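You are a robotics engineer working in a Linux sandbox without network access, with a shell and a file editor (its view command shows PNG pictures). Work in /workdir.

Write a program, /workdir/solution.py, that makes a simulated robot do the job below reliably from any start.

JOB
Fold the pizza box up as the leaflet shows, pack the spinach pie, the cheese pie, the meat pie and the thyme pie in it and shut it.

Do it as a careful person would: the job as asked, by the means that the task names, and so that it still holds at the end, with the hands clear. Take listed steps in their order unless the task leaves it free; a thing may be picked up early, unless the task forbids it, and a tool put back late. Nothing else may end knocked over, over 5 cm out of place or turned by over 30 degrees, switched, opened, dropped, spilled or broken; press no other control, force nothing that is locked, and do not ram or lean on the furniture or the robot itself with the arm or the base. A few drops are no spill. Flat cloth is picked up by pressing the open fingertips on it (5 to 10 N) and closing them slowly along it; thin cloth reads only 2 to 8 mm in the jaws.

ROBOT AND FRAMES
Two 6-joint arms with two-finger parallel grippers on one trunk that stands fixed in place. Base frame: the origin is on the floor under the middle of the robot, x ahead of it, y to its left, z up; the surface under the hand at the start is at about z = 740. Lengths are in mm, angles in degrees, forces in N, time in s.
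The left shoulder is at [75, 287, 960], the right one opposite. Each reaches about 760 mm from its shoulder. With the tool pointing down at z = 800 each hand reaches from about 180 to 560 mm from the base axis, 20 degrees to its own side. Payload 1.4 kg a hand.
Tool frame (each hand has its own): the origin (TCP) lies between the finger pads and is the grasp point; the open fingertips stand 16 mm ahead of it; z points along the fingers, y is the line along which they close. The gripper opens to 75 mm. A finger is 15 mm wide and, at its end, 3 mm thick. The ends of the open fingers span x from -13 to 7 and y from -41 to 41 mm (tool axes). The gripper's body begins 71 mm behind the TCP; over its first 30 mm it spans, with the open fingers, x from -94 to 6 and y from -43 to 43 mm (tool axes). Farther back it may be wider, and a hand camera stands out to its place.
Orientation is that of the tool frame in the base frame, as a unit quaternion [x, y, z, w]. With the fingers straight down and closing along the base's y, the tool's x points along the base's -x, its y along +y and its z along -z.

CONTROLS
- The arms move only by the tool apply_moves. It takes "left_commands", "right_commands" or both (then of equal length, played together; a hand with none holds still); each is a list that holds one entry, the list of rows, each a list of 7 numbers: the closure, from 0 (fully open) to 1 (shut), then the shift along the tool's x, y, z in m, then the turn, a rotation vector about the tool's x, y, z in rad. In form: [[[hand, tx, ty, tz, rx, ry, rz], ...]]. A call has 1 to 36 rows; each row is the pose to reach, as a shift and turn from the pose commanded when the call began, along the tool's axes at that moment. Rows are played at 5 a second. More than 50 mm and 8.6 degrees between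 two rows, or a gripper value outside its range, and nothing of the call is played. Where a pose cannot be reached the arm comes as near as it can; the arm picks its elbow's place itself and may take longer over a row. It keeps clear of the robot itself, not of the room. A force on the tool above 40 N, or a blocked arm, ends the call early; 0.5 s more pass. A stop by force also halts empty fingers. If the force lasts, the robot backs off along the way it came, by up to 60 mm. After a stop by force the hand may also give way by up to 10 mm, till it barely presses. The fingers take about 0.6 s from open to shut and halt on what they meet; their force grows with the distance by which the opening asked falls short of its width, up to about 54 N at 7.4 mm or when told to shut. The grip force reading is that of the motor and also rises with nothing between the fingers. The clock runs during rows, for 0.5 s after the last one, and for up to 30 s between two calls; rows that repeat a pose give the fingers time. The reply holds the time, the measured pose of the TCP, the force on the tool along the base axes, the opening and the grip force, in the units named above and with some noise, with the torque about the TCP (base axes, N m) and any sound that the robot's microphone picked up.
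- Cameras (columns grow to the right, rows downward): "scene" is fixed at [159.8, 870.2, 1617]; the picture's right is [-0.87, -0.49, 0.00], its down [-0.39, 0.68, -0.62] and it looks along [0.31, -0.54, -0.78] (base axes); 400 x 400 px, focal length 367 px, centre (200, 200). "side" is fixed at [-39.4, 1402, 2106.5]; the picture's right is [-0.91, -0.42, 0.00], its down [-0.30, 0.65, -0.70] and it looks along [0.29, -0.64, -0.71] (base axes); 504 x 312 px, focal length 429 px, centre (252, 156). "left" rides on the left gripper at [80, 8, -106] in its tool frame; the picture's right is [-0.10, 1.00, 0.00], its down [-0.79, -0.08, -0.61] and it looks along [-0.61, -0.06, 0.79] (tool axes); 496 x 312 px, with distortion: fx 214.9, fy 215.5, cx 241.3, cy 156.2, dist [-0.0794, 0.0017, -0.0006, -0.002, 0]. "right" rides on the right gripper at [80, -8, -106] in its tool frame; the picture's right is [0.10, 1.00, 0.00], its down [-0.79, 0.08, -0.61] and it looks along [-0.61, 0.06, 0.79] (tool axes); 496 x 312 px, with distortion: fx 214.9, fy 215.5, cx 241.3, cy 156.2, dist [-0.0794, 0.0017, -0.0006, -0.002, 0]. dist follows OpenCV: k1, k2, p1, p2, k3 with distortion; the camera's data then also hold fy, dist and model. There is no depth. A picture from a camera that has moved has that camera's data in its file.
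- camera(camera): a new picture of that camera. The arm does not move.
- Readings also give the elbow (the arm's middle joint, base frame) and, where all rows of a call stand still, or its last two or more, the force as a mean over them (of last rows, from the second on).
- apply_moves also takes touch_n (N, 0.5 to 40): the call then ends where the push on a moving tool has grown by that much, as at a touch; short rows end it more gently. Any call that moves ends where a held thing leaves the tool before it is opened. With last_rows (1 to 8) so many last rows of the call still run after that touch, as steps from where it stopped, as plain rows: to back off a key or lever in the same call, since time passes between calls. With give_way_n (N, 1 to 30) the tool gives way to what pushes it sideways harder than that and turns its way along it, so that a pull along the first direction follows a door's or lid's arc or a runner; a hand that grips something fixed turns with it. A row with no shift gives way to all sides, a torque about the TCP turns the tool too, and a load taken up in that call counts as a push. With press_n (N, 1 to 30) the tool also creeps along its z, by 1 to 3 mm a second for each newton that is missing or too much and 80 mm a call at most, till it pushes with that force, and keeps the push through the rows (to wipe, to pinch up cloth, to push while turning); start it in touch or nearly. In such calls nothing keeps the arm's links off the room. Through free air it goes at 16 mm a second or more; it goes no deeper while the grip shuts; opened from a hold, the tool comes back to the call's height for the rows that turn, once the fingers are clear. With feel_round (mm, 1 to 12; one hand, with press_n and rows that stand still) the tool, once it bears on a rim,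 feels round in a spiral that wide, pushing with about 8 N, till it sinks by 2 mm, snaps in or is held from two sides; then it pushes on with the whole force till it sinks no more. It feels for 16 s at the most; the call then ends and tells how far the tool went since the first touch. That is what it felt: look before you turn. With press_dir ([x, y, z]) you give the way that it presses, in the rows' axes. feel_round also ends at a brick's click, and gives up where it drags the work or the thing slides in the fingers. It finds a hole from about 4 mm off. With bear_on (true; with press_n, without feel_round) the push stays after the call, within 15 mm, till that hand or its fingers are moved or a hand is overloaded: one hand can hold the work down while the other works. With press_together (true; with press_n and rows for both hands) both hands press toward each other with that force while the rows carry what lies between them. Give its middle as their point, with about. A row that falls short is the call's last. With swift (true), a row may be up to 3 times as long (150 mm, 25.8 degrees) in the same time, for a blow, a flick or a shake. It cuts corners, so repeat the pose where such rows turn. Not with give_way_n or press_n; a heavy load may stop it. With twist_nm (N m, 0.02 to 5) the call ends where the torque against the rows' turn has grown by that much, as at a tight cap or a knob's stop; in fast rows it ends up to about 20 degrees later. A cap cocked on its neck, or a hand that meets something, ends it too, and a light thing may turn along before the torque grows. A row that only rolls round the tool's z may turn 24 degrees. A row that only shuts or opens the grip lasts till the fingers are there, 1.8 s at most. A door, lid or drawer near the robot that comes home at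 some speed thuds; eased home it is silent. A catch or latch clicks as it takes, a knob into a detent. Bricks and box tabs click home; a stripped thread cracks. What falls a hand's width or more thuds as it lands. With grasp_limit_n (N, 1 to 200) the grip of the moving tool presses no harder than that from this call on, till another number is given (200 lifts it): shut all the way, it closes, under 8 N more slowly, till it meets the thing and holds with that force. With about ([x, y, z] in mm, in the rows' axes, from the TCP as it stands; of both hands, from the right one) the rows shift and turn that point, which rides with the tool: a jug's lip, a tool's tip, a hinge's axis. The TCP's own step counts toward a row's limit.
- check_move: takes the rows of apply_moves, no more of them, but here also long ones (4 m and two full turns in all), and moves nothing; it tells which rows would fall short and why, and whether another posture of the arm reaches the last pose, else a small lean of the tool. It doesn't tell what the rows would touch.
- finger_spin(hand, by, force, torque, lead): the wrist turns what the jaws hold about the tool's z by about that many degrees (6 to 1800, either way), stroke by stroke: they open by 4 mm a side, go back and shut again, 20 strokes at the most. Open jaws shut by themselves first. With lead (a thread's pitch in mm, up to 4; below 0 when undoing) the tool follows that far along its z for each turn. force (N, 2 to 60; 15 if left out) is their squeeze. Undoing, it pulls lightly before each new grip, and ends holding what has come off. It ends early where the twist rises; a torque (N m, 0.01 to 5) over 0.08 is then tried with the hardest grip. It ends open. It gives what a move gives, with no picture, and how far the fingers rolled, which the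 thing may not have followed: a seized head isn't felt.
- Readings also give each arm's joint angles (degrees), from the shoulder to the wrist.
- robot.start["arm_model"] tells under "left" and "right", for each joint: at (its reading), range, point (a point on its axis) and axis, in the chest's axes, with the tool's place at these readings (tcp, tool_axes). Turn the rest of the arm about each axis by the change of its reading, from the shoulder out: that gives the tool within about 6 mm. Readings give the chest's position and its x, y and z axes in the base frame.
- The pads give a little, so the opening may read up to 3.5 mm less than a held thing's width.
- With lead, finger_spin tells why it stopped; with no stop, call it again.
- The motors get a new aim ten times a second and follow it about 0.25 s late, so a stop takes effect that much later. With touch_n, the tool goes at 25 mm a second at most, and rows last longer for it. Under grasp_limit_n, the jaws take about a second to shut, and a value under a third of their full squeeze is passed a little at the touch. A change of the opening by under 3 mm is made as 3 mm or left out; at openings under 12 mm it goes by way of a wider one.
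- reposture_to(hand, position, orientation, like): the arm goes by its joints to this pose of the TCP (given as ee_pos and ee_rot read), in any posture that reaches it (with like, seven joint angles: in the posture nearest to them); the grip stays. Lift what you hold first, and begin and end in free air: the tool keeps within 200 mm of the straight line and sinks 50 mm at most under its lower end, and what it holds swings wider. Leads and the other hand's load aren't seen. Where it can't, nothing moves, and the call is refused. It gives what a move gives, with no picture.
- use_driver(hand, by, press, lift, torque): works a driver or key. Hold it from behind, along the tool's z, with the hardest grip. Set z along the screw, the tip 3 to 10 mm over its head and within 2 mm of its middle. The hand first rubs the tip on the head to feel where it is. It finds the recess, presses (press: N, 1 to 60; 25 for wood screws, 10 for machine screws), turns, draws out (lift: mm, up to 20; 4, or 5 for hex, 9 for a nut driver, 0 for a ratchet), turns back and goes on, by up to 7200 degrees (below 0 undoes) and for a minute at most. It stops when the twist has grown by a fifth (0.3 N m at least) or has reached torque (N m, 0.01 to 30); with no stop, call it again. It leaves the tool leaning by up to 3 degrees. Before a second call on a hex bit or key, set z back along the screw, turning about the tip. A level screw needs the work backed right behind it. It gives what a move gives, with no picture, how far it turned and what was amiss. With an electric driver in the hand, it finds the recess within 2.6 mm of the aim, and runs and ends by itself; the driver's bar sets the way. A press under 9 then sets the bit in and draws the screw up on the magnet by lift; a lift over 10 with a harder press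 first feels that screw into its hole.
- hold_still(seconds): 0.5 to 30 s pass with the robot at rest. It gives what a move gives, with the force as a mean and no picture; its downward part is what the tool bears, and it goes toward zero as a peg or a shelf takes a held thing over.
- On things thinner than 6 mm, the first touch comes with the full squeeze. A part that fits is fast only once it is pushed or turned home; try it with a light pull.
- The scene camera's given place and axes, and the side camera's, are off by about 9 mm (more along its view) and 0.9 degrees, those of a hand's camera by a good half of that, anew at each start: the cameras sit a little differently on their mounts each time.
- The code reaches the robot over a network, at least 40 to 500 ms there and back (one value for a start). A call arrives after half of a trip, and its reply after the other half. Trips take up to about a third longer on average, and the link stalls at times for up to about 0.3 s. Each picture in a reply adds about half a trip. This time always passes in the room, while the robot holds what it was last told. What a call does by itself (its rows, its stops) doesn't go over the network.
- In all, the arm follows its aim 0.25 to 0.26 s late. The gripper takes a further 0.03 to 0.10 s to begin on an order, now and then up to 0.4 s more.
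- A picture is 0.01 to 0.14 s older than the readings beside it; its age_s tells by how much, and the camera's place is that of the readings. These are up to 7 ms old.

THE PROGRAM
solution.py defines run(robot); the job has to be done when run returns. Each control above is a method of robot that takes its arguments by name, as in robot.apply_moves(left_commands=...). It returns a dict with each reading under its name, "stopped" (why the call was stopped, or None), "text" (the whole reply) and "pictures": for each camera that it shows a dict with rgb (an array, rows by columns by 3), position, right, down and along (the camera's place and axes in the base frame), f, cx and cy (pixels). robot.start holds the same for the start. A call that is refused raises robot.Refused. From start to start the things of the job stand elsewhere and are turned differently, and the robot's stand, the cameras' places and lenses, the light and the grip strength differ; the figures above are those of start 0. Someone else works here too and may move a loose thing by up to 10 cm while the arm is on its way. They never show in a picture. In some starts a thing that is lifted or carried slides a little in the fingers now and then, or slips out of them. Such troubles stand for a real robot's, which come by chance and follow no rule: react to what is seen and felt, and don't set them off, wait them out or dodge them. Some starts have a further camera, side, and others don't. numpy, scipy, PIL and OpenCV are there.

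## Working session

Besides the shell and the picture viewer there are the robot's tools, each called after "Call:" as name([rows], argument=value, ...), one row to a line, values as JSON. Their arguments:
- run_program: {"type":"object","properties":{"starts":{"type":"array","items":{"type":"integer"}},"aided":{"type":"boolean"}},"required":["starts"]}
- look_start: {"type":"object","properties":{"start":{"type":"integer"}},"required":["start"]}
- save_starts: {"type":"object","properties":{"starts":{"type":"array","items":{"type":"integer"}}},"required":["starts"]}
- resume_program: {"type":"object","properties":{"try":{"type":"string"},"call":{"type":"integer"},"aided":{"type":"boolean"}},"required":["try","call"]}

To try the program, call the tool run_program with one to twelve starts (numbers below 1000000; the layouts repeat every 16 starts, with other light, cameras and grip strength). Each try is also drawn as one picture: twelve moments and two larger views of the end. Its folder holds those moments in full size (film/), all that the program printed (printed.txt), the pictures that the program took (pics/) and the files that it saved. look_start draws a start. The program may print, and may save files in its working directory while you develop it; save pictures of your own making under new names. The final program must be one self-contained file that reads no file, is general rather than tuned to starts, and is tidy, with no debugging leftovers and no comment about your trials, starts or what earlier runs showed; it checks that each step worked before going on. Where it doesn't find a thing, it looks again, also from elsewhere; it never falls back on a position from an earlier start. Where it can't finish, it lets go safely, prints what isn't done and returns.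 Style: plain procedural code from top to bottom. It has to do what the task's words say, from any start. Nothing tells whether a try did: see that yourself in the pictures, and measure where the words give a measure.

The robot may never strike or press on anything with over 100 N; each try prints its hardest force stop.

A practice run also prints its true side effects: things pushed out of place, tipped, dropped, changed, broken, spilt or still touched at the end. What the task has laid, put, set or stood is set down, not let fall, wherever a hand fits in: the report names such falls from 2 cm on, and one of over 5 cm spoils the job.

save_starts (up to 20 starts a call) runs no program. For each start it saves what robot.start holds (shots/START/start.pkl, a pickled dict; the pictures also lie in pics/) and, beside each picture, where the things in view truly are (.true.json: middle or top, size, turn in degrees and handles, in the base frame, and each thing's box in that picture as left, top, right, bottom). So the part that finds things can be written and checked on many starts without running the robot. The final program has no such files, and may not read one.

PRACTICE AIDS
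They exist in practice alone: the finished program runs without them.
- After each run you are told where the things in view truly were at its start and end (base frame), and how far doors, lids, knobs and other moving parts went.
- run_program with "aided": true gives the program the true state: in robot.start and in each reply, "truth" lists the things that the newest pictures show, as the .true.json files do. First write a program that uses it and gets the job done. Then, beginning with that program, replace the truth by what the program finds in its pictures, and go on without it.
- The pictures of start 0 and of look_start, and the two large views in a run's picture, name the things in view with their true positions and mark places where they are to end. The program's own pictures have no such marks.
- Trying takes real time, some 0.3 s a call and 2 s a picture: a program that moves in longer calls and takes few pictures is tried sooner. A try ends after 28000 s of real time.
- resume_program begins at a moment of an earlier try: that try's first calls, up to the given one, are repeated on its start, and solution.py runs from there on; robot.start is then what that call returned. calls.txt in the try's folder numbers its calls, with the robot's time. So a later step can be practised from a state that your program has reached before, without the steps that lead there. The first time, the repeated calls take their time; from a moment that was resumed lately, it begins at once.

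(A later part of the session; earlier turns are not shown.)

```bash
cd /workdir && sed -n '/^def hinge/,/^def room_at/p' src/50_steps.py && cat src/70_job.py && grep -n "LINGER" src/*.py
```

```text
def hinge(job, name, along):
    """A point on a crease, and the level direction from there out over its flap."""
    parent, point, axis, _ = PANELS[name]
    R, t = (part[NAMES.index(parent)] for part in panel_frames(job.x[BOX]))
    axis = np.array([*axis, 0.0])
    return R @ ((*point, 0) + along * axis) + t, unit(cross(UP, R @ axis))


def rising(out, degrees):
    return out * np.cos(np.radians(degrees)) + UP * np.sin(np.radians(degrees))


def jaws(out, side, tilt, inner_tip, opening):
    """The pose with one fingertip at a point and the other further out, the hand tilted inward."""
    R = tool_axes(rising(out, tilt - 90), side * rising(out, tilt))
    return inner_tip + rising(out, tilt) * opening / 2 - R @ TIP, R


def flap_site(job, name, tilts, overhang, last_pose):
    """Where along a flap, which way round and how far tilted the left hand can work on it, or None."""
    def site_of(style):
        crease, out = hinge(job, name, style[0])
        return SimpleNamespace(hand="left", name=name, along=style[0], side=style[1], tilt=style[2],
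                               crease=crease, out=out, extra=0.0)

    def poses_of(style):
        site = site_of(style)
        tip, wide, last = last_pose(site)
        return [(*jaws(site.out, site.side, 0, tip + 70 * UP, wide), wide),
                (*jaws(site.out, site.side, -3, tip, wide), wide), last]

    places = [along for along in PLACES[name] if hinge(job, name, along)[0][0] > job.table_edge - overhang]
    for tilt in tilts:
        style = choose(job, "left", [(along, side, tilt) for along in places for side in (1, -1)], poses_of)
        if style:
            return site_of(style)
    return None


def pinning_site(job, name, tilts, inset, gap):
    def last_pose(site):
        tip = site.crease - inset * site.out
        wide = min(75, inset + 8 + WIDTH[name] * np.cos(np.radians(job.x[CREASE[name]])))
        return tip, wide, (*jaws(site.out, site.side, site.tilt, tip, gap), gap)

    return flap_site(job, name, tilts, -8, last_pose)


def clamping_site(job, name, tilts):
    def last_pose(site):
        wide = WIDTH[name] * np.cos(np.radians(job.x[CREASE[name]])) + 18
        return site.crease - 12 * site.out, wide, (*fork_pose(site, grip_depth(job, name), 92 + site.tilt, 2 + site.tilt), 3)

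    return flap_site(job, name, tilts, 28, last_pose)


def straddle(job, site, spare, wide):
    """Sets one fingertip a little beyond a flap's edge and the other on the card inside its crease."""
    hand, name = site.hand, site.name
    for above in (True, False):
        site.crease, site.out = hinge(job, name, site.along)
        angle = np.radians(job.x[CREASE[name]])
        site.reach = WIDTH[name] * np.cos(angle) + HALF_CARD * np.sin(angle)
        site.tip = site.crease + (site.reach + spare - wide) * site.out + HALF_CARD * UP
        p, R = jaws(site.out, site.side, LEVEL_TILT, site.tip, wide)
        if above:
            travel(job, hand, p + (WIDTH[name] * np.sin(angle) + 45) * UP, R, wide)
            recheck(job, hand)
    follow(job, hand, [(p + 6 * UP, R, wide)], speed=12, grasp_limit_n=200)
    settle(job, hand, p + 6 * UP, R, wide, within=1.2)
    aim, axes = aimed_pose(job, hand)
    follow(job, hand, [(aim - 11 * UP, axes, wide)], speed=3)
    felt_height(job, hand, TIP, 1.2)


def pinned(job, site, tilt, gap, newtons, slant, share=0.0):
    """The pose to command for the inner fingertip to pin the card down, pushing inward by a share of that."""
    force = -newtons * ((1 + site.extra) * UP + slant * site.out)
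    return bearing(job, site.hand, *jaws(site.out, site.side, tilt, site.tip, gap), force, site.tip + share * gap * site.out)


def pin(job, site, tilt, gap, newtons, slant, share, opening):
    """Pins the card down, and makes up for what the push then lacks."""
    follow(job, site.hand, [(*pinned(job, site, tilt, gap, newtons, slant, share), opening)], speed=14, rest=2)
    site.extra = float(np.clip(site.extra + 1 - (force_on(job, site.hand)[2] + 1.5) / newtons, -0.2, 0.3))


def leave(job, site, tilt, gap):
    """Eases off a flap, lets it spring back and rises."""
    hand, out, side = site.hand, site.out, site.side
    follow(job, hand, [(*pinned(job, site, tilt, 75, 6, 0), 75)], speed=14, rest=2)
    follow(job, hand, [(*jaws(out, side, tilt, site.tip + 5 * UP, 75), 75)], speed=20, spin=6, rest=0)


def pinch_flap(job, site, inset):
    """Pinches a low flap's edge against a fingertip that pins the card, and tilts it up. Tells if it held."""
    hand, start = site.hand, job.x[CREASE[site.name]]
    wide = min(75, WIDTH[site.name] + inset + 10)
    straddle(job, site, 4.5, wide)
    gap = min(wide - 8, site.reach + inset)
    follow(job, hand, [(*pinned(job, site, LEVEL_TILT, wide, 11, 0.33, 0.45), wide)], speed=14, rest=0)
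    site.tip = site.crease + (site.reach - gap) * site.out + HALF_CARD * UP
    follow(job, hand, [(*pinned(job, site, LEVEL_TILT, gap, 11, 0.33, 0.45), gap - 1)], rest=4)
    pin(job, site, LEVEL_TILT, gap, 25, 0.2, 0.1, gap - 1)
    follow(job, hand, [(*pinned(job, site, LEVEL_TILT, gap, 25, 0.2, 0.1), 0)], rest=3, grasp_limit_n=20)
    held, last = opening_of(job, hand) > WIDTH[site.name] - 12, 0
    if held:
        way = [(*pinned(job, site, tilt, gap, np.interp(tilt, (22, 45), (25, 16)), np.interp(tilt, (18, 45), (0.2, -0.3)), -0.2), 0)
               for tilt in np.linspace(0, site.tilt, int(site.tilt / 2.5))]
        stopped = follow(job, hand, way, speed=30, spin=6, rest=25)
        held, last = not stopped and opening_of(job, hand) > WIDTH[site.name] - 16, site.tilt
    DEBUG(job, site, 'pinch')
    leave(job, site, last, gap)
    follow(job, hand, [(*jaws(site.out, site.side, 0, site.tip + 65 * UP, 75), 75)], speed=14, spin=6)
    loosen(job, CREASE[site.name], 6, max(start, 0.65 * (site.tilt + start + inset / 2 - 12) if held else 8))
    unsettle(job, 4, 1.2)
    return held


def fork_pose(site, depth, angle, tilt):
    """The pose whose outer pad has a flap's edge that deep, while the inner fingertip rides on its face."""
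    out, width, slant = site.out, WIDTH[site.name], np.radians(angle - tilt)
    gap = min(width * np.cos(slant), depth / np.tan(slant)) + 3 * np.sin(slant)
    edge = site.crease + width * rising(out, angle) + HALF_CARD * np.sin(slant) * rising(out, tilt)
    return jaws(out, site.side, tilt, edge + depth * rising(out, tilt - 90) - gap * rising(out, tilt), gap)


def grip_depth(job, name):
    return min(WIDTH[name] - 28, 22, WIDTH[name] * np.sin(np.radians(job.x[CREASE[name]])) - HALF_CARD)


def press_flap(job, site, radius):
    """Parts the jaws a little round a leaning flap, and presses it right down with the outer fingertip."""
    def pressed(angle, newtons, opening):
        tip = site.crease + radius * rising(site.out, angle) + HALF_CARD * rising(site.out, angle - 90)
        p, R = jaws(site.out, site.side, site.tilt, tip - opening * rising(site.out, site.tilt), opening)
        return (*bearing(job, site.hand, p, R, -newtons * (UP + 0.3 * site.out), tip), opening)

    first = 90 + site.tilt
    follow(job, site.hand, [(*pressed(first, 7, 3)[:2], 0)], speed=14, rest=1)
    follow(job, site.hand, [pressed(first, 8, 13)], rest=2, sliding=True)
    DEBUG(job, site, 'parted')
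    way = [pressed(first + (152 - first) * share, 8 + 4.5 * share, 13) for share in np.linspace(0, 1, 7)]
    follow(job, site.hand, way, speed=14, rest=LINGER[site.name], sliding=True)
    DEBUG(job, site, 'pressed')
    follow(job, site.hand, [pressed(first, 6, 13), pressed(first, 2, 13)], speed=14, rest=0, sliding=True)


def stand_flap(job, site):
    """Shuts the jaws on a flap that is part way up, which stands it between them, and tilts it inward."""
    hand = site.hand
    straddle(job, site, 7, min(75, WIDTH[site.name] * np.cos(np.radians(job.x[CREASE[site.name]])) + 18))
    start, depth, bend = job.x[CREASE[site.name]], grip_depth(job, site.name), 87 + site.tilt
    way = [(*fork_pose(site, depth, angle, 0), 0) for angle in np.linspace(start, 90, 20)]
    if start > 30:
        follow(job, hand, [(*way[0][:2], job.grip[hand])], rest=0)
    follow(job, hand, way[:1], rest=4, grasp_limit_n=22)
    follow(job, hand, way[1:], rest=2)
    held = 0.8 < opening_of(job, hand) < 9
    way = [fork_pose(site, depth, 90 + tilt, tilt) for tilt in np.arange(site.tilt, -1, -3.0)[::-1]]
    if held:
        further = (36 if start < 50 else 30) <= site.tilt < 60
        follow(job, hand, [(p - 3 * UP, R, 0) for p, R in way], speed=14, rest=LINGER[site.name] if site.tilt > 60 else 25, grasp_limit_n=50)
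        DEBUG(job, site, 'stand')
        if further:
            press_flap(job, site, WIDTH[site.name] - depth)
            bend = 150
        follow(job, hand, [(p, R, job.grip[hand]) for p, R in way[::-2]], speed=25, spin=6.5, rest=0, sliding=True)
    follow(job, hand, [(*way[0], 55)], rest=3)
    follow(job, hand, [(way[0][0] + 45 * UP, way[0][1], 55)], speed=14)
    loosen(job, CREASE[site.name], 8, max(start, rest_angle(bend)) if held else start)
    for ear in (name for name in NAMES if PANELS[name][0] == site.name):
        loosen(job, CREASE[ear], 8, min(job.x[CREASE[ear]], -8 * (bend > 140)))
    unsettle(job, 6, 2)


def rest_angle(bend):
    """The angle that a crease springs back to after it has been held bent for some seconds."""
    return 0.63 * bend - 5


def raise_flap(job, name, least, place=None):
    """Works a flap up stage by stage, with the box kept near a place, till it stays at the least angle or more."""
    point, axis = np.array(PANELS[name][1:3])
    spots = [point * (1, 0.9) + out * np.array([-axis[1], axis[0]]) for out in (50, -110)]
    for attempt in range(10):
        angle = job.x[CREASE[name]]
        if angle >= least:
            return
        least -= 2 * (angle > least - 10)
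        if place:
            shift_box(job, place, [point * (1.25 if angle < 19 else 0.85, 1)])
        if angle < 19:
            deep = angle < 3.5 and attempt > 0
            site = pinning_site(job, name, *(((17,), 20, 70) if deep else ((45, 40, 35, 30, 22), 2, WIDTH[name])))
            site and pinch_flap(job, site, 24 if deep else 2)
        elif site := clamping_site(job, name, (62, 48, 42, 37, 33, 30, 22, 12)):
            stand_flap(job, site)
        if not site:
            raise Failed("the %s is out of reach" % name)
        angles = np.clip(job.x[CREASE[name]] + np.array([-30, 30]), 3, 85)
        survey(job, *spots, guesses=[[(CREASE[name], 8, angle)] for angle in angles])
        AFTER(job, name)
    raise Failed("the %s does not stay up" % name)


# ---------------------------------------------------------------- moving and holding the box

def room_at(job, place):
# ---------------------------------------------------------------- the job

WALL_PLACE, FAR_WALL_PLACE, FRONT_PLACE = (398, 230, 2), (380, 230, 2), (385, 120, 6)
EARS = ("near back ear", "far back ear", "far front ear", "near front ear")


def find_blank(job):
    """Finds the flat blank, and learns from looking at it how the left arm truly stands."""
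    job.x[:3] = 430, 200, 0
    for spot in (None, (430, 250), (400, 450), (480, 50)):
        if spot:
            park(job, "right")
            view_from(job, "left", level(spot, 0), 420)
        views = look(job, "scene", "left") if spot else look(job, "scene")
        place, score = max((find_box(job, view) for view in views), key=lambda found: found[1])
        fit = supposing(job, views, list(zip(range(3), (30, 30, 4), place)))
        if score > 0.4 and fit.share > 0.5:
            break
    else:
        raise Failed("the blank is not to be found")
    job.x, job.P = fit.x, fit.P
    calibrate(job, "left", [(0, 60, 330, 0, 0), (0, 200, 300, 50, 0), (0, -60, 300, -60, 0),
                            (-40, 30, 260, -90, 10), (-40, 30, 260, 90, 10)])
    job.far_limit = placed(panel_frames(job.x[BOX]), EDGE_PANEL, EDGE_POINT)[:, 0].max() + 55


def make_room(job):
    park(job, "left")
    calibrate(job, "right", [(0, -150, 330, 0, 0), (0, -170, 280, 40, 10)])
    locate_tray(job)
    feel_table_edge(job)
    park(job, "left")
    clear_tray(job)
    park(job, "right")


def raise_sides(job):
    first, second = ("near side", "far side") if job.x[0] >= 400 else ("far side", "near side")
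    raise_flap(job, first, 50)
    for name in (second, first):
        raise_flap(job, name, *((84, FAR_WALL_PLACE) if name == "far side" else (68, WALL_PLACE)))


def fold_ears(job):
    shift_box(job, WALL_PLACE)
    survey(job, (0, 200), way=90)
    calibrate(job, "right", [(0, -120, 330, 0, 0), (0, -150, 280, -60, 0), (0, -120, 280, 50, 10), (0, -60, 260, -50, 20)])
    for u, swing, names in ((-62, 0, EARS[:3]), (62, 15, EARS[3:])):
        names = [name for name in names if job.x[CREASE[name]] < 70]
        if names:
            hold = hold_box(job, "right", [(u, -195)], facing_from(job, "right", u, -195) + swing, (34, 25), 16)
            for name in names:
                fold_ear(job, name)
            survey(job, (0, 100), way=0)
            let_go(job, "right", hold)
    park(job, "right")


def check_front(job):
    for name, angle in (("front", 89.5), ("top", 84), ("inner", 95), ("near side", 89), ("far side", 89)):
        loosen(job, CREASE[name], 1, angle)
    survey(job, (0, -60), way=0, guesses=[
        [(CREASE[name], 10, angle) for name, angle in zip(("front", "top", "inner"), angles)]
        for angles in ((5, 3, 3), (50, 3, 3), (50, 55, 45), (50, 30, 85))])
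    if job.x[CREASE["front"]] < 80:
        raise Failed("the front wall does not stay rolled over")


def fold_front(job):
    shift_box(job, FRONT_PLACE)
    if job.x[CREASE["front"]] < 80:
        hold = clamp_side(job)
        latch_front(job, roll_front(job, hold))
        park(job, "right")
        let_go(job, "left", hold)
    for v in (-92, -95, -89):
        check_front(job)
        park(job, "left")
        hold = hold_box(job, "right", [(0, v), (-25, v)], 81, (8, 16, 24), 28, 56)
        TELL(job, 'ridge', 'right', 'front top inner')
        let_go(job, "right", hold)
        park(job, "right")
        if job.clicks >= 2:
            break
    check_front(job)


def raise_lid_flaps(job):
    survey(job, (0, 250))
    for name in ("near wing", "far wing", "flap"):
        raise_flap(job, name, 81, FRONT_PLACE)


def raise_back_wall(job):
    shift_box(job, FRONT_PLACE)
    park(job, "left")
    hold = hold_box(job, "right", [(45, 0), (30, 0), (10, 0), (0, -20)], 88, (35, 28), 13)
    raise_back(job)
    let_go(job, "right", hold)
    park(job, "right")
    survey(job, (0, 200), way=0, distance=330, guesses=[[(CREASE["back"], 6, angle)] for angle in (5, 48)])
    if job.x[CREASE["back"]] < 12:
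        raise Failed("the back wall does not stay up")


def pack_pies(job):
    park(job, "left")
    for name in PIES:
        pack_pie(job, name)
    park(job, "right")


def shut_box(job):
    survey(job, (0, 200), way=0, distance=330)
    shut_lid(job, guard_front(job))
    park(job, "right")
    if not look_at_lid(job):
        raise Failed("the lid is not shut")


def check_lid(job):
    if not look_at_lid(job):
        shut_box(job)


def tidy_up(job):
    park(job, "left")
    return_tray(job)
    park(job, "right")


def back_off(job):
    """Lets go of whatever the hands hold, lifts them clear and looks again."""
    for hand in HANDS[::-1]:
        try:
            resume(job, hand)
            p, R = aimed_pose(job, hand)
            if p[2] < TABLE + 130:
                move_jaws(job, hand, min(opening_of(job, hand) + 20, 75), 4)
                follow(job, hand, [(p + 30 * UP, R, job.grip[hand]), (p + 80 * UP, lean_back(job, hand, p, 12) @ R, job.grip[hand])])
            park(job, hand)
        except (Failed, job.robot.Refused) as trouble:
            print("The %s hand could not draw back: %s." % (hand, trouble))
    unsettle(job, 8, 3)
    observe(job, "scene", "left")


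STEPS = [("find the blank", find_blank), ("make room", make_room), ("raise the side walls", raise_sides),
         ("fold the ears in", fold_ears), ("roll the front wall over", fold_front),
         ("raise the lid's wings and flap", raise_lid_flaps), ("raise the back wall", raise_back_wall),
         ("pack the pies", pack_pies), ("shut the lid", shut_box)]
src/50_steps.py:161:LINGER = {"near side": 45, "far side": 45, "near wing": 14, "far wing": 14, "flap": 13}
src/50_steps.py:310:    follow(job, site.hand, way, speed=14, rest=LINGER[site.name], sliding=True)
src/50_steps.py:329:        follow(job, hand, [(p - 3 * UP, R, 0) for p, R in way], speed=14, rest=LINGER[site.name] if site.tilt > 60 else 25, grasp_limit_n=50)
```

```bash
cd /workdir && for s in 51 54 59 63 53 62 49 60 52 55; do echo "--$s"; awk '/== kept .* 4 t=/{f=1} /== kept .* 5 t=/{f=0} f' runs/063_start$s/log.txt | cut -c1-170 | grep -v "^ *T:" | grep -v "fit" | tail -7; done
```

```text
--51
shift ('near side', 40, 1) [385. 120.   0.] [384.4 120.4  -0.4]
  #695 fw pinch 0,1 tilt 44/45 op 41.0 -> est 20 true nan at [382.5 119.6  -0.6] sh 0.98
  #723 fw stand 0,-1 tilt 62/62 op 2.6 -> est 88 true nan at [383.8 121.7  -0.1] sh 0.91
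  #755 flap pinch -30,1 tilt 45/45 op 40.1 -> est 23 true nan at [383.  121.9  -0.1] sh 1.00
   #777 row 5 (left hand): the held thing left the tool
  #781 flap stand -58,1 tilt 63/62 op 2.1 -> est 88 true nan at [383.4 119.3  -0.2] sh 0.98
#794 raise the lid's wings and flap est [383.4 119.3  -0.2] fs=90 ns=90 ffe=89 nfe=85 fbe=85 nbe=86 front=90 top=84 inner=95 fw=87 nw=87 flap=88 sh 0.98
--54
  #689 nw pinch 0,1 tilt 43/45 op 41.3 -> est 20 true nan at [384.4 122.4   5. ] sh 0.98
  #721 nw stand -40,-1 tilt 41/42 op 2.0  #725 nw parted -40,-1 tilt 40/42 op 13.3  #727 nw pressed -40,-1 tilt 40/42 op 12.9 -> est 92 true nan at [387.3 126.    4.7] sh
  #765 fw pinch 0,1 tilt 44/45 op 40.6 -> est 20 true nan at [386.9 124.    4.8] sh 0.99
  #797 fw stand 0,-1 tilt 48/48 op 2.0  #801 fw parted 0,-1 tilt 45/48 op 13.7  #803 fw pressed 0,-1 tilt 46/48 op 13.3 -> est 89 true nan at [385.7 123.    6. ] sh 0.99
  #841 flap pinch -58,1 tilt 44/45 op 40.6 -> est 19 true nan at [384.2 121.7   5.9] sh 0.99
  #871 flap stand -58,1 tilt 61/62 op 2.0 -> est 87 true nan at [387.1 120.5   6. ] sh 1.00
#884 raise the lid's wings and flap est [387.1 120.5   6. ] fs=92 ns=88 ffe=87 nfe=86 fbe=84 nbe=87 front=91 top=84 inner=95 fw=88 nw=91 flap=87 sh 1.00
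--59
shift ('near side', 40, 1) [385. 120.   6.] [383.7 123.4   5.6]
  #725 nw stand 0,-1 tilt 48/48 op 2.2  #729 nw parted 0,-1 tilt 46/48 op 13.5  #731 nw pressed 0,-1 tilt 46/48 op 12.4 -> est 88 true nan at [387.  122.9   5.5] sh 0.99
  #767 fw pinch 0,1 tilt 44/45 op 41.0 -> est 19 true nan at [387.2 121.8   5.6] sh 0.99
  #801 fw stand -40,-1 tilt 47/48 op 2.2  #805 fw parted -40,-1 tilt 46/48 op 13.5  #807 fw pressed -40,-1 tilt 46/48 op 13.2 -> est 88 true nan at [385.8 120.4   6.7] sh
  #845 flap pinch -30,1 tilt 44/45 op 40.2 -> est 22 true nan at [386.2 116.8   6.8] sh 0.98
  #875 flap stand -58,1 tilt 61/62 op 1.9 -> est 88 true nan at [389.2 114.2   7.3] sh 0.97
#888 raise the lid's wings and flap est [389.2 114.2   7.3] fs=90 ns=89 ffe=87 nfe=84 fbe=85 nbe=89 front=90 top=84 inner=95 fw=87 nw=87 flap=88 sh 0.97
--63
shift ('near side', 40, 1) [393. 120.   6.] [392.8 120.9   5.6]
  #714 nw stand 0,-1 tilt 48/48 op 2.1  #718 nw parted 0,-1 tilt 46/48 op 13.6  #720 nw pressed 0,-1 tilt 47/48 op 13.1 -> est 92 true nan at [397.3 123.1   5.9] sh 0.98
  #758 fw pinch 0,1 tilt 44/45 op 41.0 -> est 19 true nan at [397.4 121.9   5.9] sh 0.97
  #790 fw stand -40,-1 tilt 47/48 op 2.1  #794 fw parted -40,-1 tilt 45/48 op 13.4  #796 fw pressed -40,-1 tilt 46/48 op 13.0 -> est 88 true nan at [396.6 122.3   7.3] sh
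  #832 flap pinch -58,1 tilt 44/45 op 41.3 -> est 23 true nan at [394.1 120.7   7. ] sh 0.99
  #860 flap stand -58,1 tilt 62/62 op 2.1 -> est 86 true nan at [394.7 118.5   7.1] sh 0.98
#873 raise the lid's wings and flap est [394.7 118.5   7.1] fs=91 ns=92 ffe=88 nfe=87 fbe=85 nbe=87 front=90 top=84 inner=95 fw=88 nw=92 flap=86 sh 0.98
--53
  #627 fw pinch 0,1 tilt 44/45 op 40.7 -> est 16 true nan at [386.4 118.4   4.4] sh 0.98
  #663 fw pinch 0,1 tilt 44/45 op 34.2 -> est 34 true nan at [385.  117.9   4.7] sh 0.98
  #697 fw stand -40,-1 tilt 48/48 op 2.0  #701 fw parted -40,-1 tilt 45/48 op 13.0  #703 fw pressed -40,-1 tilt 46/48 op 12.8 -> est 80 true nan at [383.5 118.    6.9] sh
  #739 fw stand -40,-1 tilt 48/48 op 2.0  #743 fw parted -40,-1 tilt 45/48 op 13.1  #745 fw pressed -40,-1 tilt 46/48 op 12.8 -> est 79 true nan at [385.7 118.9   9.6] sh
  #781 flap pinch -30,1 tilt 44/45 op 40.7 -> est 21 true nan at [385.7 116.9   9.4] sh 0.99
  #809 flap stand -58,1 tilt 62/62 op 2.2 -> est 85 true nan at [385.3 114.5   9.6] sh 1.00
#822 raise the lid's wings and flap est [385.3 114.5   9.6] fs=91 ns=91 ffe=87 nfe=87 fbe=86 nbe=86 front=90 top=84 inner=95 fw=79 nw=90 flap=85 sh 1.00
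--62
  #701 nw stand 0,-1 tilt 47/48 op 2.1  #705 nw parted 0,-1 tilt 46/48 op 13.3  #707 nw pressed 0,-1 tilt 46/48 op 13.1 -> est 89 true nan at [390.7 123.4   5.6] sh 0.93
  #745 fw pinch 0,1 tilt 44/45 op 40.7 -> est 18 true nan at [389.6 122.5   5.6] sh 0.93
  #779 fw pinch 0,1 tilt 43/45 op 35.2 -> est 38 true nan at [388.6 122.4   5.8] sh 0.94
  #815 fw stand -40,-1 tilt 47/48 op 2.5  #819 fw parted -40,-1 tilt 46/48 op 13.8  #821 fw pressed -40,-1 tilt 46/48 op 12.7 -> est 86 true nan at [387.1 119.7   7. ] sh
  #857 flap pinch -30,1 tilt 44/45 op 40.7 -> est 20 true nan at [386.1 117.8   6.8] sh 0.98
  #885 flap stand -58,1 tilt 61/62 op 2.5 -> est 86 true nan at [385.1 112.8   6.5] sh 0.92
#898 raise the lid's wings and flap est [385.1 112.8   6.5] fs=91 ns=93 ffe=88 nfe=87 fbe=86 nbe=89 front=91 top=84 inner=95 fw=86 nw=89 flap=86 sh 0.92
--49
  #860 fw pinch 0,1 tilt 43/45 op 39.1 -> est 29 true nan at [391.5 122.    5.5] sh 0.98
  #896 fw stand -40,-1 tilt 48/48 op 2.1  #900 fw parted -40,-1 tilt 45/48 op 13.1  #902 fw pressed -40,-1 tilt 46/48 op 12.7 -> est 81 true nan at [395.4 120.8   8.1] sh
  #936 fw stand -40,-1 tilt 48/48 op 2.1  #940 fw parted -40,-1 tilt 45/48 op 13.1  #942 fw pressed -40,-1 tilt 46/48 op 12.7 -> est 81 true nan at [398.7 121.6  10.6] sh
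shift ('near side', 40, 1) [385. 120.   6.] [387.7 122.9   6.8]
  #997 flap pinch -30,1 tilt 45/45 op 40.3 -> est 22 true nan at [386.6 119.7   6.7] sh 0.98
  #1027 flap stand -58,1 tilt 62/62 op 1.9 -> est 85 true nan at [387.6 118.4   7. ] sh 0.97
#1040 raise the lid's wings and flap est [387.6 118.4   7. ] fs=92 ns=89 ffe=88 nfe=86 fbe=85 nbe=86 front=90 top=84 inner=95 fw=80 nw=87 flap=85 sh 0.97
--60
  #594 nw stand 40,-1 tilt 41/42 op 2.0  #598 nw parted 40,-1 tilt 40/42 op 13.4  #600 nw pressed 40,-1 tilt 40/42 op 13.1 -> est 91 true nan at [388.3 122.3   5.3] sh 0.
  #638 fw pinch 0,1 tilt 44/45 op 40.8 -> est 16 true nan at [387.4 120.9   5.3] sh 0.98
  #672 fw pinch 0,1 tilt 44/45 op 34.9 -> est 36 true nan at [385.4 120.7   5.5] sh 0.98
  #706 fw stand -40,-1 tilt 48/48 op 2.2  #710 fw parted -40,-1 tilt 46/48 op 13.6  #712 fw pressed -40,-1 tilt 46/48 op 13.0 -> est 82 true nan at [382.5 118.9   7.2] sh
  #750 flap pinch -30,1 tilt 45/45 op 41.0 -> est 21 true nan at [381.4 118.    7.1] sh 0.99
  #778 flap stand -58,1 tilt 62/62 op 2.2 -> est 86 true nan at [382.1 114.6   6.8] sh 0.98
#791 raise the lid's wings and flap est [382.1 114.6   6.8] fs=91 ns=92 ffe=87 nfe=87 fbe=87 nbe=88 front=90 top=84 inner=95 fw=82 nw=91 flap=86 sh 0.98
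--52
  #589 nw stand -40,1 tilt 41/42 op 2.0  #593 nw parted -40,1 tilt 40/42 op 13.4  #595 nw pressed -40,1 tilt 40/42 op 13.1 -> est 91 true nan at [391.2 120.3   5.8] sh 0.
  #633 fw pinch 0,1 tilt 44/45 op 40.8 -> est 18 true nan at [391.  120.1   6.1] sh 0.83
  #667 fw pinch 0,1 tilt 44/45 op 34.9 -> est 36 true nan at [389.3 119.3   6.5] sh 0.84
  #703 fw stand -40,-1 tilt 47/48 op 2.1  #707 fw parted -40,-1 tilt 46/48 op 13.5  #709 fw pressed -40,-1 tilt 46/48 op 13.3 -> est 83 true nan at [386.9 116.2   8.2] sh
  #745 flap pinch -30,1 tilt 44/45 op 41.2 -> est 22 true nan at [385.6 114.3   8.1] sh 0.80
  #773 flap stand -58,1 tilt 62/62 op 2.0 -> est 86 true nan at [387.1 114.    8.2] sh 0.79
#786 raise the lid's wings and flap est [387.1 114.    8.2] fs=91 ns=87 ffe=87 nfe=86 fbe=87 nbe=87 front=91 top=84 inner=95 fw=83 nw=91 flap=86 sh 0.79
--55
  #607 nw stand -40,1 tilt 47/48 op 1.9  #611 nw parted -40,1 tilt 45/48 op 13.2  #613 nw pressed -40,1 tilt 45/48 op 13.0 -> est 89 true nan at [386.6 119.3   4.6] sh 0.
  #653 fw pinch 0,1 tilt 44/45 op 40.8 -> est 18 true nan at [385.2 119.2   4.6] sh 0.97
  #689 fw pinch 0,1 tilt 44/45 op 34.3 -> est 37 true nan at [382.3 118.9   4.7] sh 0.96
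  #723 fw stand -40,-1 tilt 47/48 op 1.9  #727 fw parted -40,-1 tilt 46/48 op 13.4  #729 fw pressed -40,-1 tilt 45/48 op 13.2 -> est 88 true nan at [382.4 117.8   6.1] sh
  #765 flap pinch -30,1 tilt 44/45 op 40.6 -> est 22 true nan at [381.1 115.8   5.8] sh 0.92
  #795 flap stand -58,1 tilt 62/62 op 1.9 -> est 87 true nan at [381.7 113.7   5.7] sh 0.89
#808 raise the lid's wings and flap est [381.7 113.7   5.7] fs=90 ns=92 ffe=87 nfe=86 fbe=86 nbe=87 front=91 top=84 inner=95 fw=87 nw=89 flap=87 sh 0.89
```

```bash
cd /workdir && cat src/20_box.py | sed -n 1,60p; for d in runs/058_*; do echo -n "$d "; grep "raise the lid's wings and flap est" $d/log.txt | sed 's/.*fs=/fs=/' | cut -c1-150 | tr '\n' ' '; grep -c "lid is not shut" $d/log.txt; done; diff <(sed -n '/^def press_flap/,/^def rest_angle/p' bak/src_run58/50_steps.py) <(sed -n '/^def press_flap/,/^def rest_angle/p' src/50_steps.py)
```

```text
# ---------------------------------------------------------------- the blank
# Flat, in mm from the middle of its bottom: u across it, v along it toward the lid.

HALF_CARD = 1.5


def mirrored(points):
    return [(-u, v) for u, v in points[::-1]]


def symmetric(points):
    return points + mirrored(points)


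SIDE = [(96.5, -98.3), (149.7, -98.3), (149.7, 98.3), (96.5, 98.3)]
BACK_EAR = [(98.8, 98.3), (147.9, 98.3), (147.9, 137.5), (138.3, 159), (98.8, 159)]
FRONT_EAR = [(u, -v) for u, v in BACK_EAR[::-1]]
WING = [(91.9, 163), (103, 167.6), (116.6, 180.4), (126.6, 195.6), (135, 212.6), (135, 326), (91.9, 341.6)]
INNER = [(36, -213.5), (38, -216.5), (68, -216.5), (70, -213.5), (90.6, -213.5), (93.4, -161.5)]
# Each panel: what it hangs on, a point of its crease, the crease's axis, its outline.
PANELS = {
    "bottom": (None, None, None, symmetric([(96.5, -101.6), (96.5, 101.6)])),
    "far side": ("bottom", (96.5, 0), (0, -1), SIDE),
    "near side": ("bottom", (-96.5, 0), (0, 1), mirrored(SIDE)),
    "far front ear": ("far side", (123, -98.3), (-1, 0), FRONT_EAR),
    "near front ear": ("near side", (-123, -98.3), (-1, 0), mirrored(FRONT_EAR)),
    "far back ear": ("far side", (123, 98.3), (1, 0), BACK_EAR),
    "near back ear": ("near side", (-123, 98.3), (1, 0), mirrored(BACK_EAR)),
    "front": ("bottom", (0, -101.6), (-1, 0), symmetric([(96, -154.8), (96, -101.6)])),
    "top": ("front", (0, -154.8), (-1, 0), symmetric([(93.4, -161.5), (93.4, -154.8)])),
    "inner": ("top", (0, -161.5), (-1, 0), symmetric(INNER)),
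    "back": ("bottom", (0, 101.6), (1, 0), symmetric([(95.5, 101.6), (95.5, 154.6)])),
    "lid": ("back", (0, 154.6), (1, 0), symmetric([(91.9, 154.6), (91.9, 348.2)])),
    "far wing": ("lid", (91.9, 270), (0, -1), WING),
    "near wing": ("lid", (-91.9, 270), (0, 1), mirrored(WING)),
    "flap": ("lid", (0, 348.2), (1, 0), symmetric([(85.7, 348.2), (74.4, 392.5)])),
}
NAMES = list(PANELS)
OUTLINES = [np.array(panel[3], float) for panel in PANELS.values()]
# The box's state: x, y and heading of its bottom, then the angle of each crease.
CREASE = {name: 2 + k for k, name in enumerate(NAMES) if k}


def hangs_on(name, other):
    return name is not None and (name == other or hangs_on(PANELS[name][0], other))


CARRIES = np.array([[hangs_on(name, other) for other in NAMES[1:]] for name in NAMES], float)


def panel_frames(box):
    """For each panel the turn and shift that take it from the flat blank to its place."""
    R, t = np.empty((len(NAMES), 3, 3)), np.empty((len(NAMES), 3))
    R[0], t[0] = turn(UP, box[2]), (box[0], box[1], TABLE + HALF_CARD)
    for name, index in CREASE.items():
        parent, point, axis, _ = PANELS[name]
        k, j, point = index - 2, NAMES.index(parent), np.array([*point, 0.0])
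        R[k] = R[j] @ turn((*axis, 0), box[index])
        t[k] = t[j] + R[j] @ point - R[k] @ point
    return R, t
runs/058_start32 fs=92 ns=89 ffe=87 nfe=86 fbe=85 nbe=88 front=91 top=84 inner=95 fw=90 nw=90 flap=90 sh 0.99 0
runs/058_start33 fs=92 ns=91 ffe=88 nfe=87 fbe=84 nbe=87 front=91 top=84 inner=95 fw=94 nw=86 flap=91 sh 0.98 0
runs/058_start34 fs=92 ns=91 ffe=88 nfe=87 fbe=85 nbe=87 front=91 top=84 inner=95 fw=87 nw=89 flap=91 sh 0.99 0
runs/058_start35 0
runs/058_start36 0
runs/058_start37 0
runs/058_start38 0
runs/058_start40 fs=90 ns=93 ffe=87 nfe=87 fbe=86 nbe=88 front=90 top=84 inner=95 back=1 fw=89 nw=92 flap=91 sh 0.99 0
runs/058_start42 fs=92 ns=91 ffe=87 nfe=87 fbe=86 nbe=88 front=90 top=84 inner=95 fw=88 nw=91 flap=91 sh 1.00 0
runs/058_start43 fs=90 ns=92 ffe=87 nfe=85 fbe=86 nbe=88 front=90 top=84 inner=95 fw=88 nw=90 flap=91 sh 0.96 2
runs/058_start46 fs=91 ns=91 ffe=88 nfe=86 fbe=86 nbe=88 front=91 top=84 inner=95 fw=91 nw=90 flap=92 sh 0.94 4
runs/058_start47 0
13c13
<     follow(job, site.hand, way, speed=14, rest=55, sliding=True)
---
>     follow(job, site.hand, way, speed=14, rest=LINGER[site.name], sliding=True)
32c32
<         follow(job, hand, [(p - 3 * UP, R, 0) for p, R in way], speed=14, rest=18 if further else 85, grasp_limit_n=50)
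---
>         follow(job, hand, [(p - 3 * UP, R, 0) for p, R in way], speed=14, rest=LINGER[site.name] if site.tilt > 60 else 25, grasp_limit_n=50)
42c42
<         loosen(job, CREASE[ear], 6)
---
>         loosen(job, CREASE[ear], 8, min(job.x[CREASE[ear]], -8 * (bend > 140)))
```

```bash
cd /workdir; cat src/80_dev.py
```

```text
# ---- development aids
import pickle, os
np.set_printoptions(precision=1,suppress=True,linewidth=220)
TRUE_NAME={'pizza box '+a:b for a,b in {'left side':'near side','right side':'far side','left front ear':'near front ear','right front ear':'far front ear','left back ear':'near back ear','right back ear':'far back ear','front wall':'front','wall top':'top','inner wall':'inner','back wall':'back','lid':'lid','left lid wing':'near wing','right lid wing':'far wing','lid flap':'flap'}.items()}
SHORT={n:(''.join(w[0] for w in n.split()) if ' ' in n else n) for n in NAMES}
LOG=[]
def true_text(reply,skip0=True):
    T=reply.get('truth') or []
    return ' '.join(f"{SHORT[TRUE_NAME[t['name']]]}={t['now']:.1f}" for t in T if t['name'] in TRUE_NAME and (abs(t['now'])>0.6 or not skip0))+' |'+' '.join(f" {t['centre']} {t['yaw']} tilt {t['tilt']}" for t in T if t['name']=='pizza box')
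class Spy:
    def __init__(s,robot): s.r=robot; s.start=robot.start; s.Refused=robot.Refused; s.n=0; s.last=robot.start; s.job=None; s.truth={}; s.aided='truth' in robot.start
    def __getattr__(s,name):
        def call(**kw):
            o=getattr(s.r,name)(**kw); s.n+=1
            if name=='camera':
                for t in o.get('truth') or []: s.truth[t['name']]=t
                LOG.append(dict(n=s.n,cam=kw['camera'],pic={**o['pictures'][kw['camera']],'rgb':cv2.imencode('.png',o['pictures'][kw['camera']]['rgb'])[1]},read={k:v for k,v in s.last.items() if k not in('pictures','text')},truth=o.get('truth'),x=None if s.job is None else s.job.x.copy(),P=None if s.job is None else s.job.P.astype(np.float32)))
                s.cam=o
            elif 'left_ee_pos' in o:
                s.last=o
                extra=[l for l in o['text'].split('\n') if l.split(':')[0] not in o or 'sound' in l or 'heard' in l]
                if o['stopped'] or extra: print('   #%d'%s.n,(o['stopped'] or '').split(';')[0][11:],*extra)
            return o
        return call
def spy_begin(robot,state=None):
    spy=Spy(robot)
    if state is None: job=begin(spy)
    else:
        job=SimpleNamespace(**pickle.load(open(state,'rb'))); job.robot=spy; spy.n=job.n; spy.last=job.reading
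    if isinstance(job.tray,tuple): job.tray=np.r_[job.tray[0][:2],np.degrees(np.arctan2(job.tray[1][1,0],job.tray[1][0,0]))]
    spy.job=job; job.setbacks=0
    return job
def keep(job,tag=''):
    d={k:v for k,v in vars(job).items() if k!='robot'}; d['n']=job.robot.n; d['reading']={k:v for k,v in job.reading.items() if k!='pictures'}
    pickle.dump(d,open(f'state_{job.robot.n}.pkl','wb')); print('== kept',job.robot.n,tag)
def dump(): pickle.dump(LOG,open('log.pkl','wb'))
def to_box(job,p): return (p-[job.x[0],job.x[1],TABLE])@turn(UP,job.x[2])
def tell(job,hand,tag='',cam=None):
    p,R=pose(job,hand); a,Ra=aimed_pose(job,hand); o=job.reading; B=turn(UP,job.x[2])
    g=o[hand+'_opening']/2
    s=f"#{job.robot.n} {tag} tips {to_box(job,p+R@[2,-g,16])} {to_box(job,p+R@[2,g,16])} lag {(p-a)@B} {to_vector(R@Ra.T)@B} F {np.array(o.get(hand+'_mean force',o[hand+'_wrist_force']))@B} op {2*g} {o[hand+'_grip_force']}"
    if cam:
        look(job,cam); s+=' T: '+true_text(job.robot.cam)
    print(s)
def est(job): return str(job.x[:3])+' '+' '.join(f"{SHORT[n]}={job.x[i]:.0f}" for n,i in CREASE.items() if abs(job.x[i])>0.6)


MOVES=[]
_play=play
def play(job,hand,steps,**o):
    s=_play(job,hand,steps,**o)
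    MOVES.append(dict(x=job.x.copy(),n=job.robot.n,hand=hand,aim=steps[-1][0].copy(),q=job.q[hand].copy(),stop=s,read={k:v for k,v in job.reading.items() if k not in('pictures','text','truth')}))
    return s
def dump(): pickle.dump(LOG,open('log.pkl','wb')); pickle.dump(MOVES,open('moves.pkl','wb'))
def truth_of(job,name):
    if not job.robot.aided: return np.nan
    for cam in('scene','left','right'):
        look(job,cam)
        for t in job.robot.cam.get('truth') or []:
            if TRUE_NAME.get(t['name'])==name: return t['now']
    return np.nan
def LOGP(*a,when=True):
    if when: print(*a)
def DEBUG(job,site,tag):
    h=site.hand; o=opening_of(job,h); p,R=pose(job,h)
    print(f"  #{job.robot.n} {SHORT[site.name]} {tag} {site.along},{site.side} tilt {np.degrees(np.arcsin(R[2,1]*site.side)):.0f}/{site.tilt} op {o:.1f}",end='')
def AFTER(job,name):
    t=truth_of(job,name); print(f' -> est {job.x[CREASE[name]]:.0f} true {t:.0f} at {job.x[:3]} sh {job.share:.2f}'+(' BAD' if abs(t-job.x[CREASE[name]])>8 else ''))
def TRUE(job,*names):
    return ' '.join(w for w in all_truth(job).split('|')[0].split() if w.split('=')[0] in [SHORT[n] for n in names])
def cheat(job,cams=('scene','left')):
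    for cam in cams:
        look(job,cam)
        for t in job.robot.cam.get('truth') or []:
            if t['name'] in TRUE_NAME: loosen(job,CREASE[TRUE_NAME[t['name']]],1,t['now'])
def all_truth(job,cams=('scene','left')):
    T={}
    for cam in cams if job.robot.aided else ():
        look(job,cam)
        for t in job.robot.cam.get('truth') or []: T[t['name']]=t
    return true_text({'truth':list(T.values())})
def TELL(job,tag,hand=None,only=None):
    if hand:
        p,R=pose(job,hand); a,Ra=aimed_pose(job,hand); B=heading(job); T=dict(w.split('=') for w in all_truth(job,('scene',hand)).split('|')[0].split())
        print(f"#{job.robot.n} {tag} tip {to_box(job,p+R@(TIP+(0,np.sign(R[:,1]@B[:,1])*opening_of(job,hand)/2,0)))} lag {np.round((p-a)@B).astype(int)} F {np.round(force_on(job,hand)@B).astype(int)} op {opening_of(job,hand)} T:",' '.join(f'{k}={float(T[k]):.0f}' for k in only.split() if k in T))
    else: print(f'#{job.robot.n}',tag,'est',est(job),'sh %.2f\n      T:'%job.share,re.sub(r'\.\d','',all_truth(job)))
def dev_tray(job):
    look(job,'scene'); P=np.array([t['centre'] for n,t in {**{t['name']:t for t in job.robot.start.get('truth') or []},**job.robot.truth}.items() if n.endswith(' pie')])
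    c=P.mean(0); z=(((P-c)[:,:2]@[1,1j])**4).sum(); job.tray=np.r_[c[:2],np.degrees(np.angle(-z))/4]; print('tray',len(P),c)
def resumed(robot):
    import glob
    for f in sorted(glob.glob('/workdir/runs/*/state_*.pkl'))[::-1][:400]:
        r=pickle.load(open(f,'rb'))['reading']
        if abs(r['time']-robot.start['time'])<28 and np.abs(np.array(r['left_ee_pos'])-robot.start['left_ee_pos']).max()<1.5 and np.abs(np.array(r['right_ee_pos'])-robot.start['right_ee_pos']).max()<1.5:
            print('state',f); return spy_begin(robot,f)
    raise Exception('no state')
```

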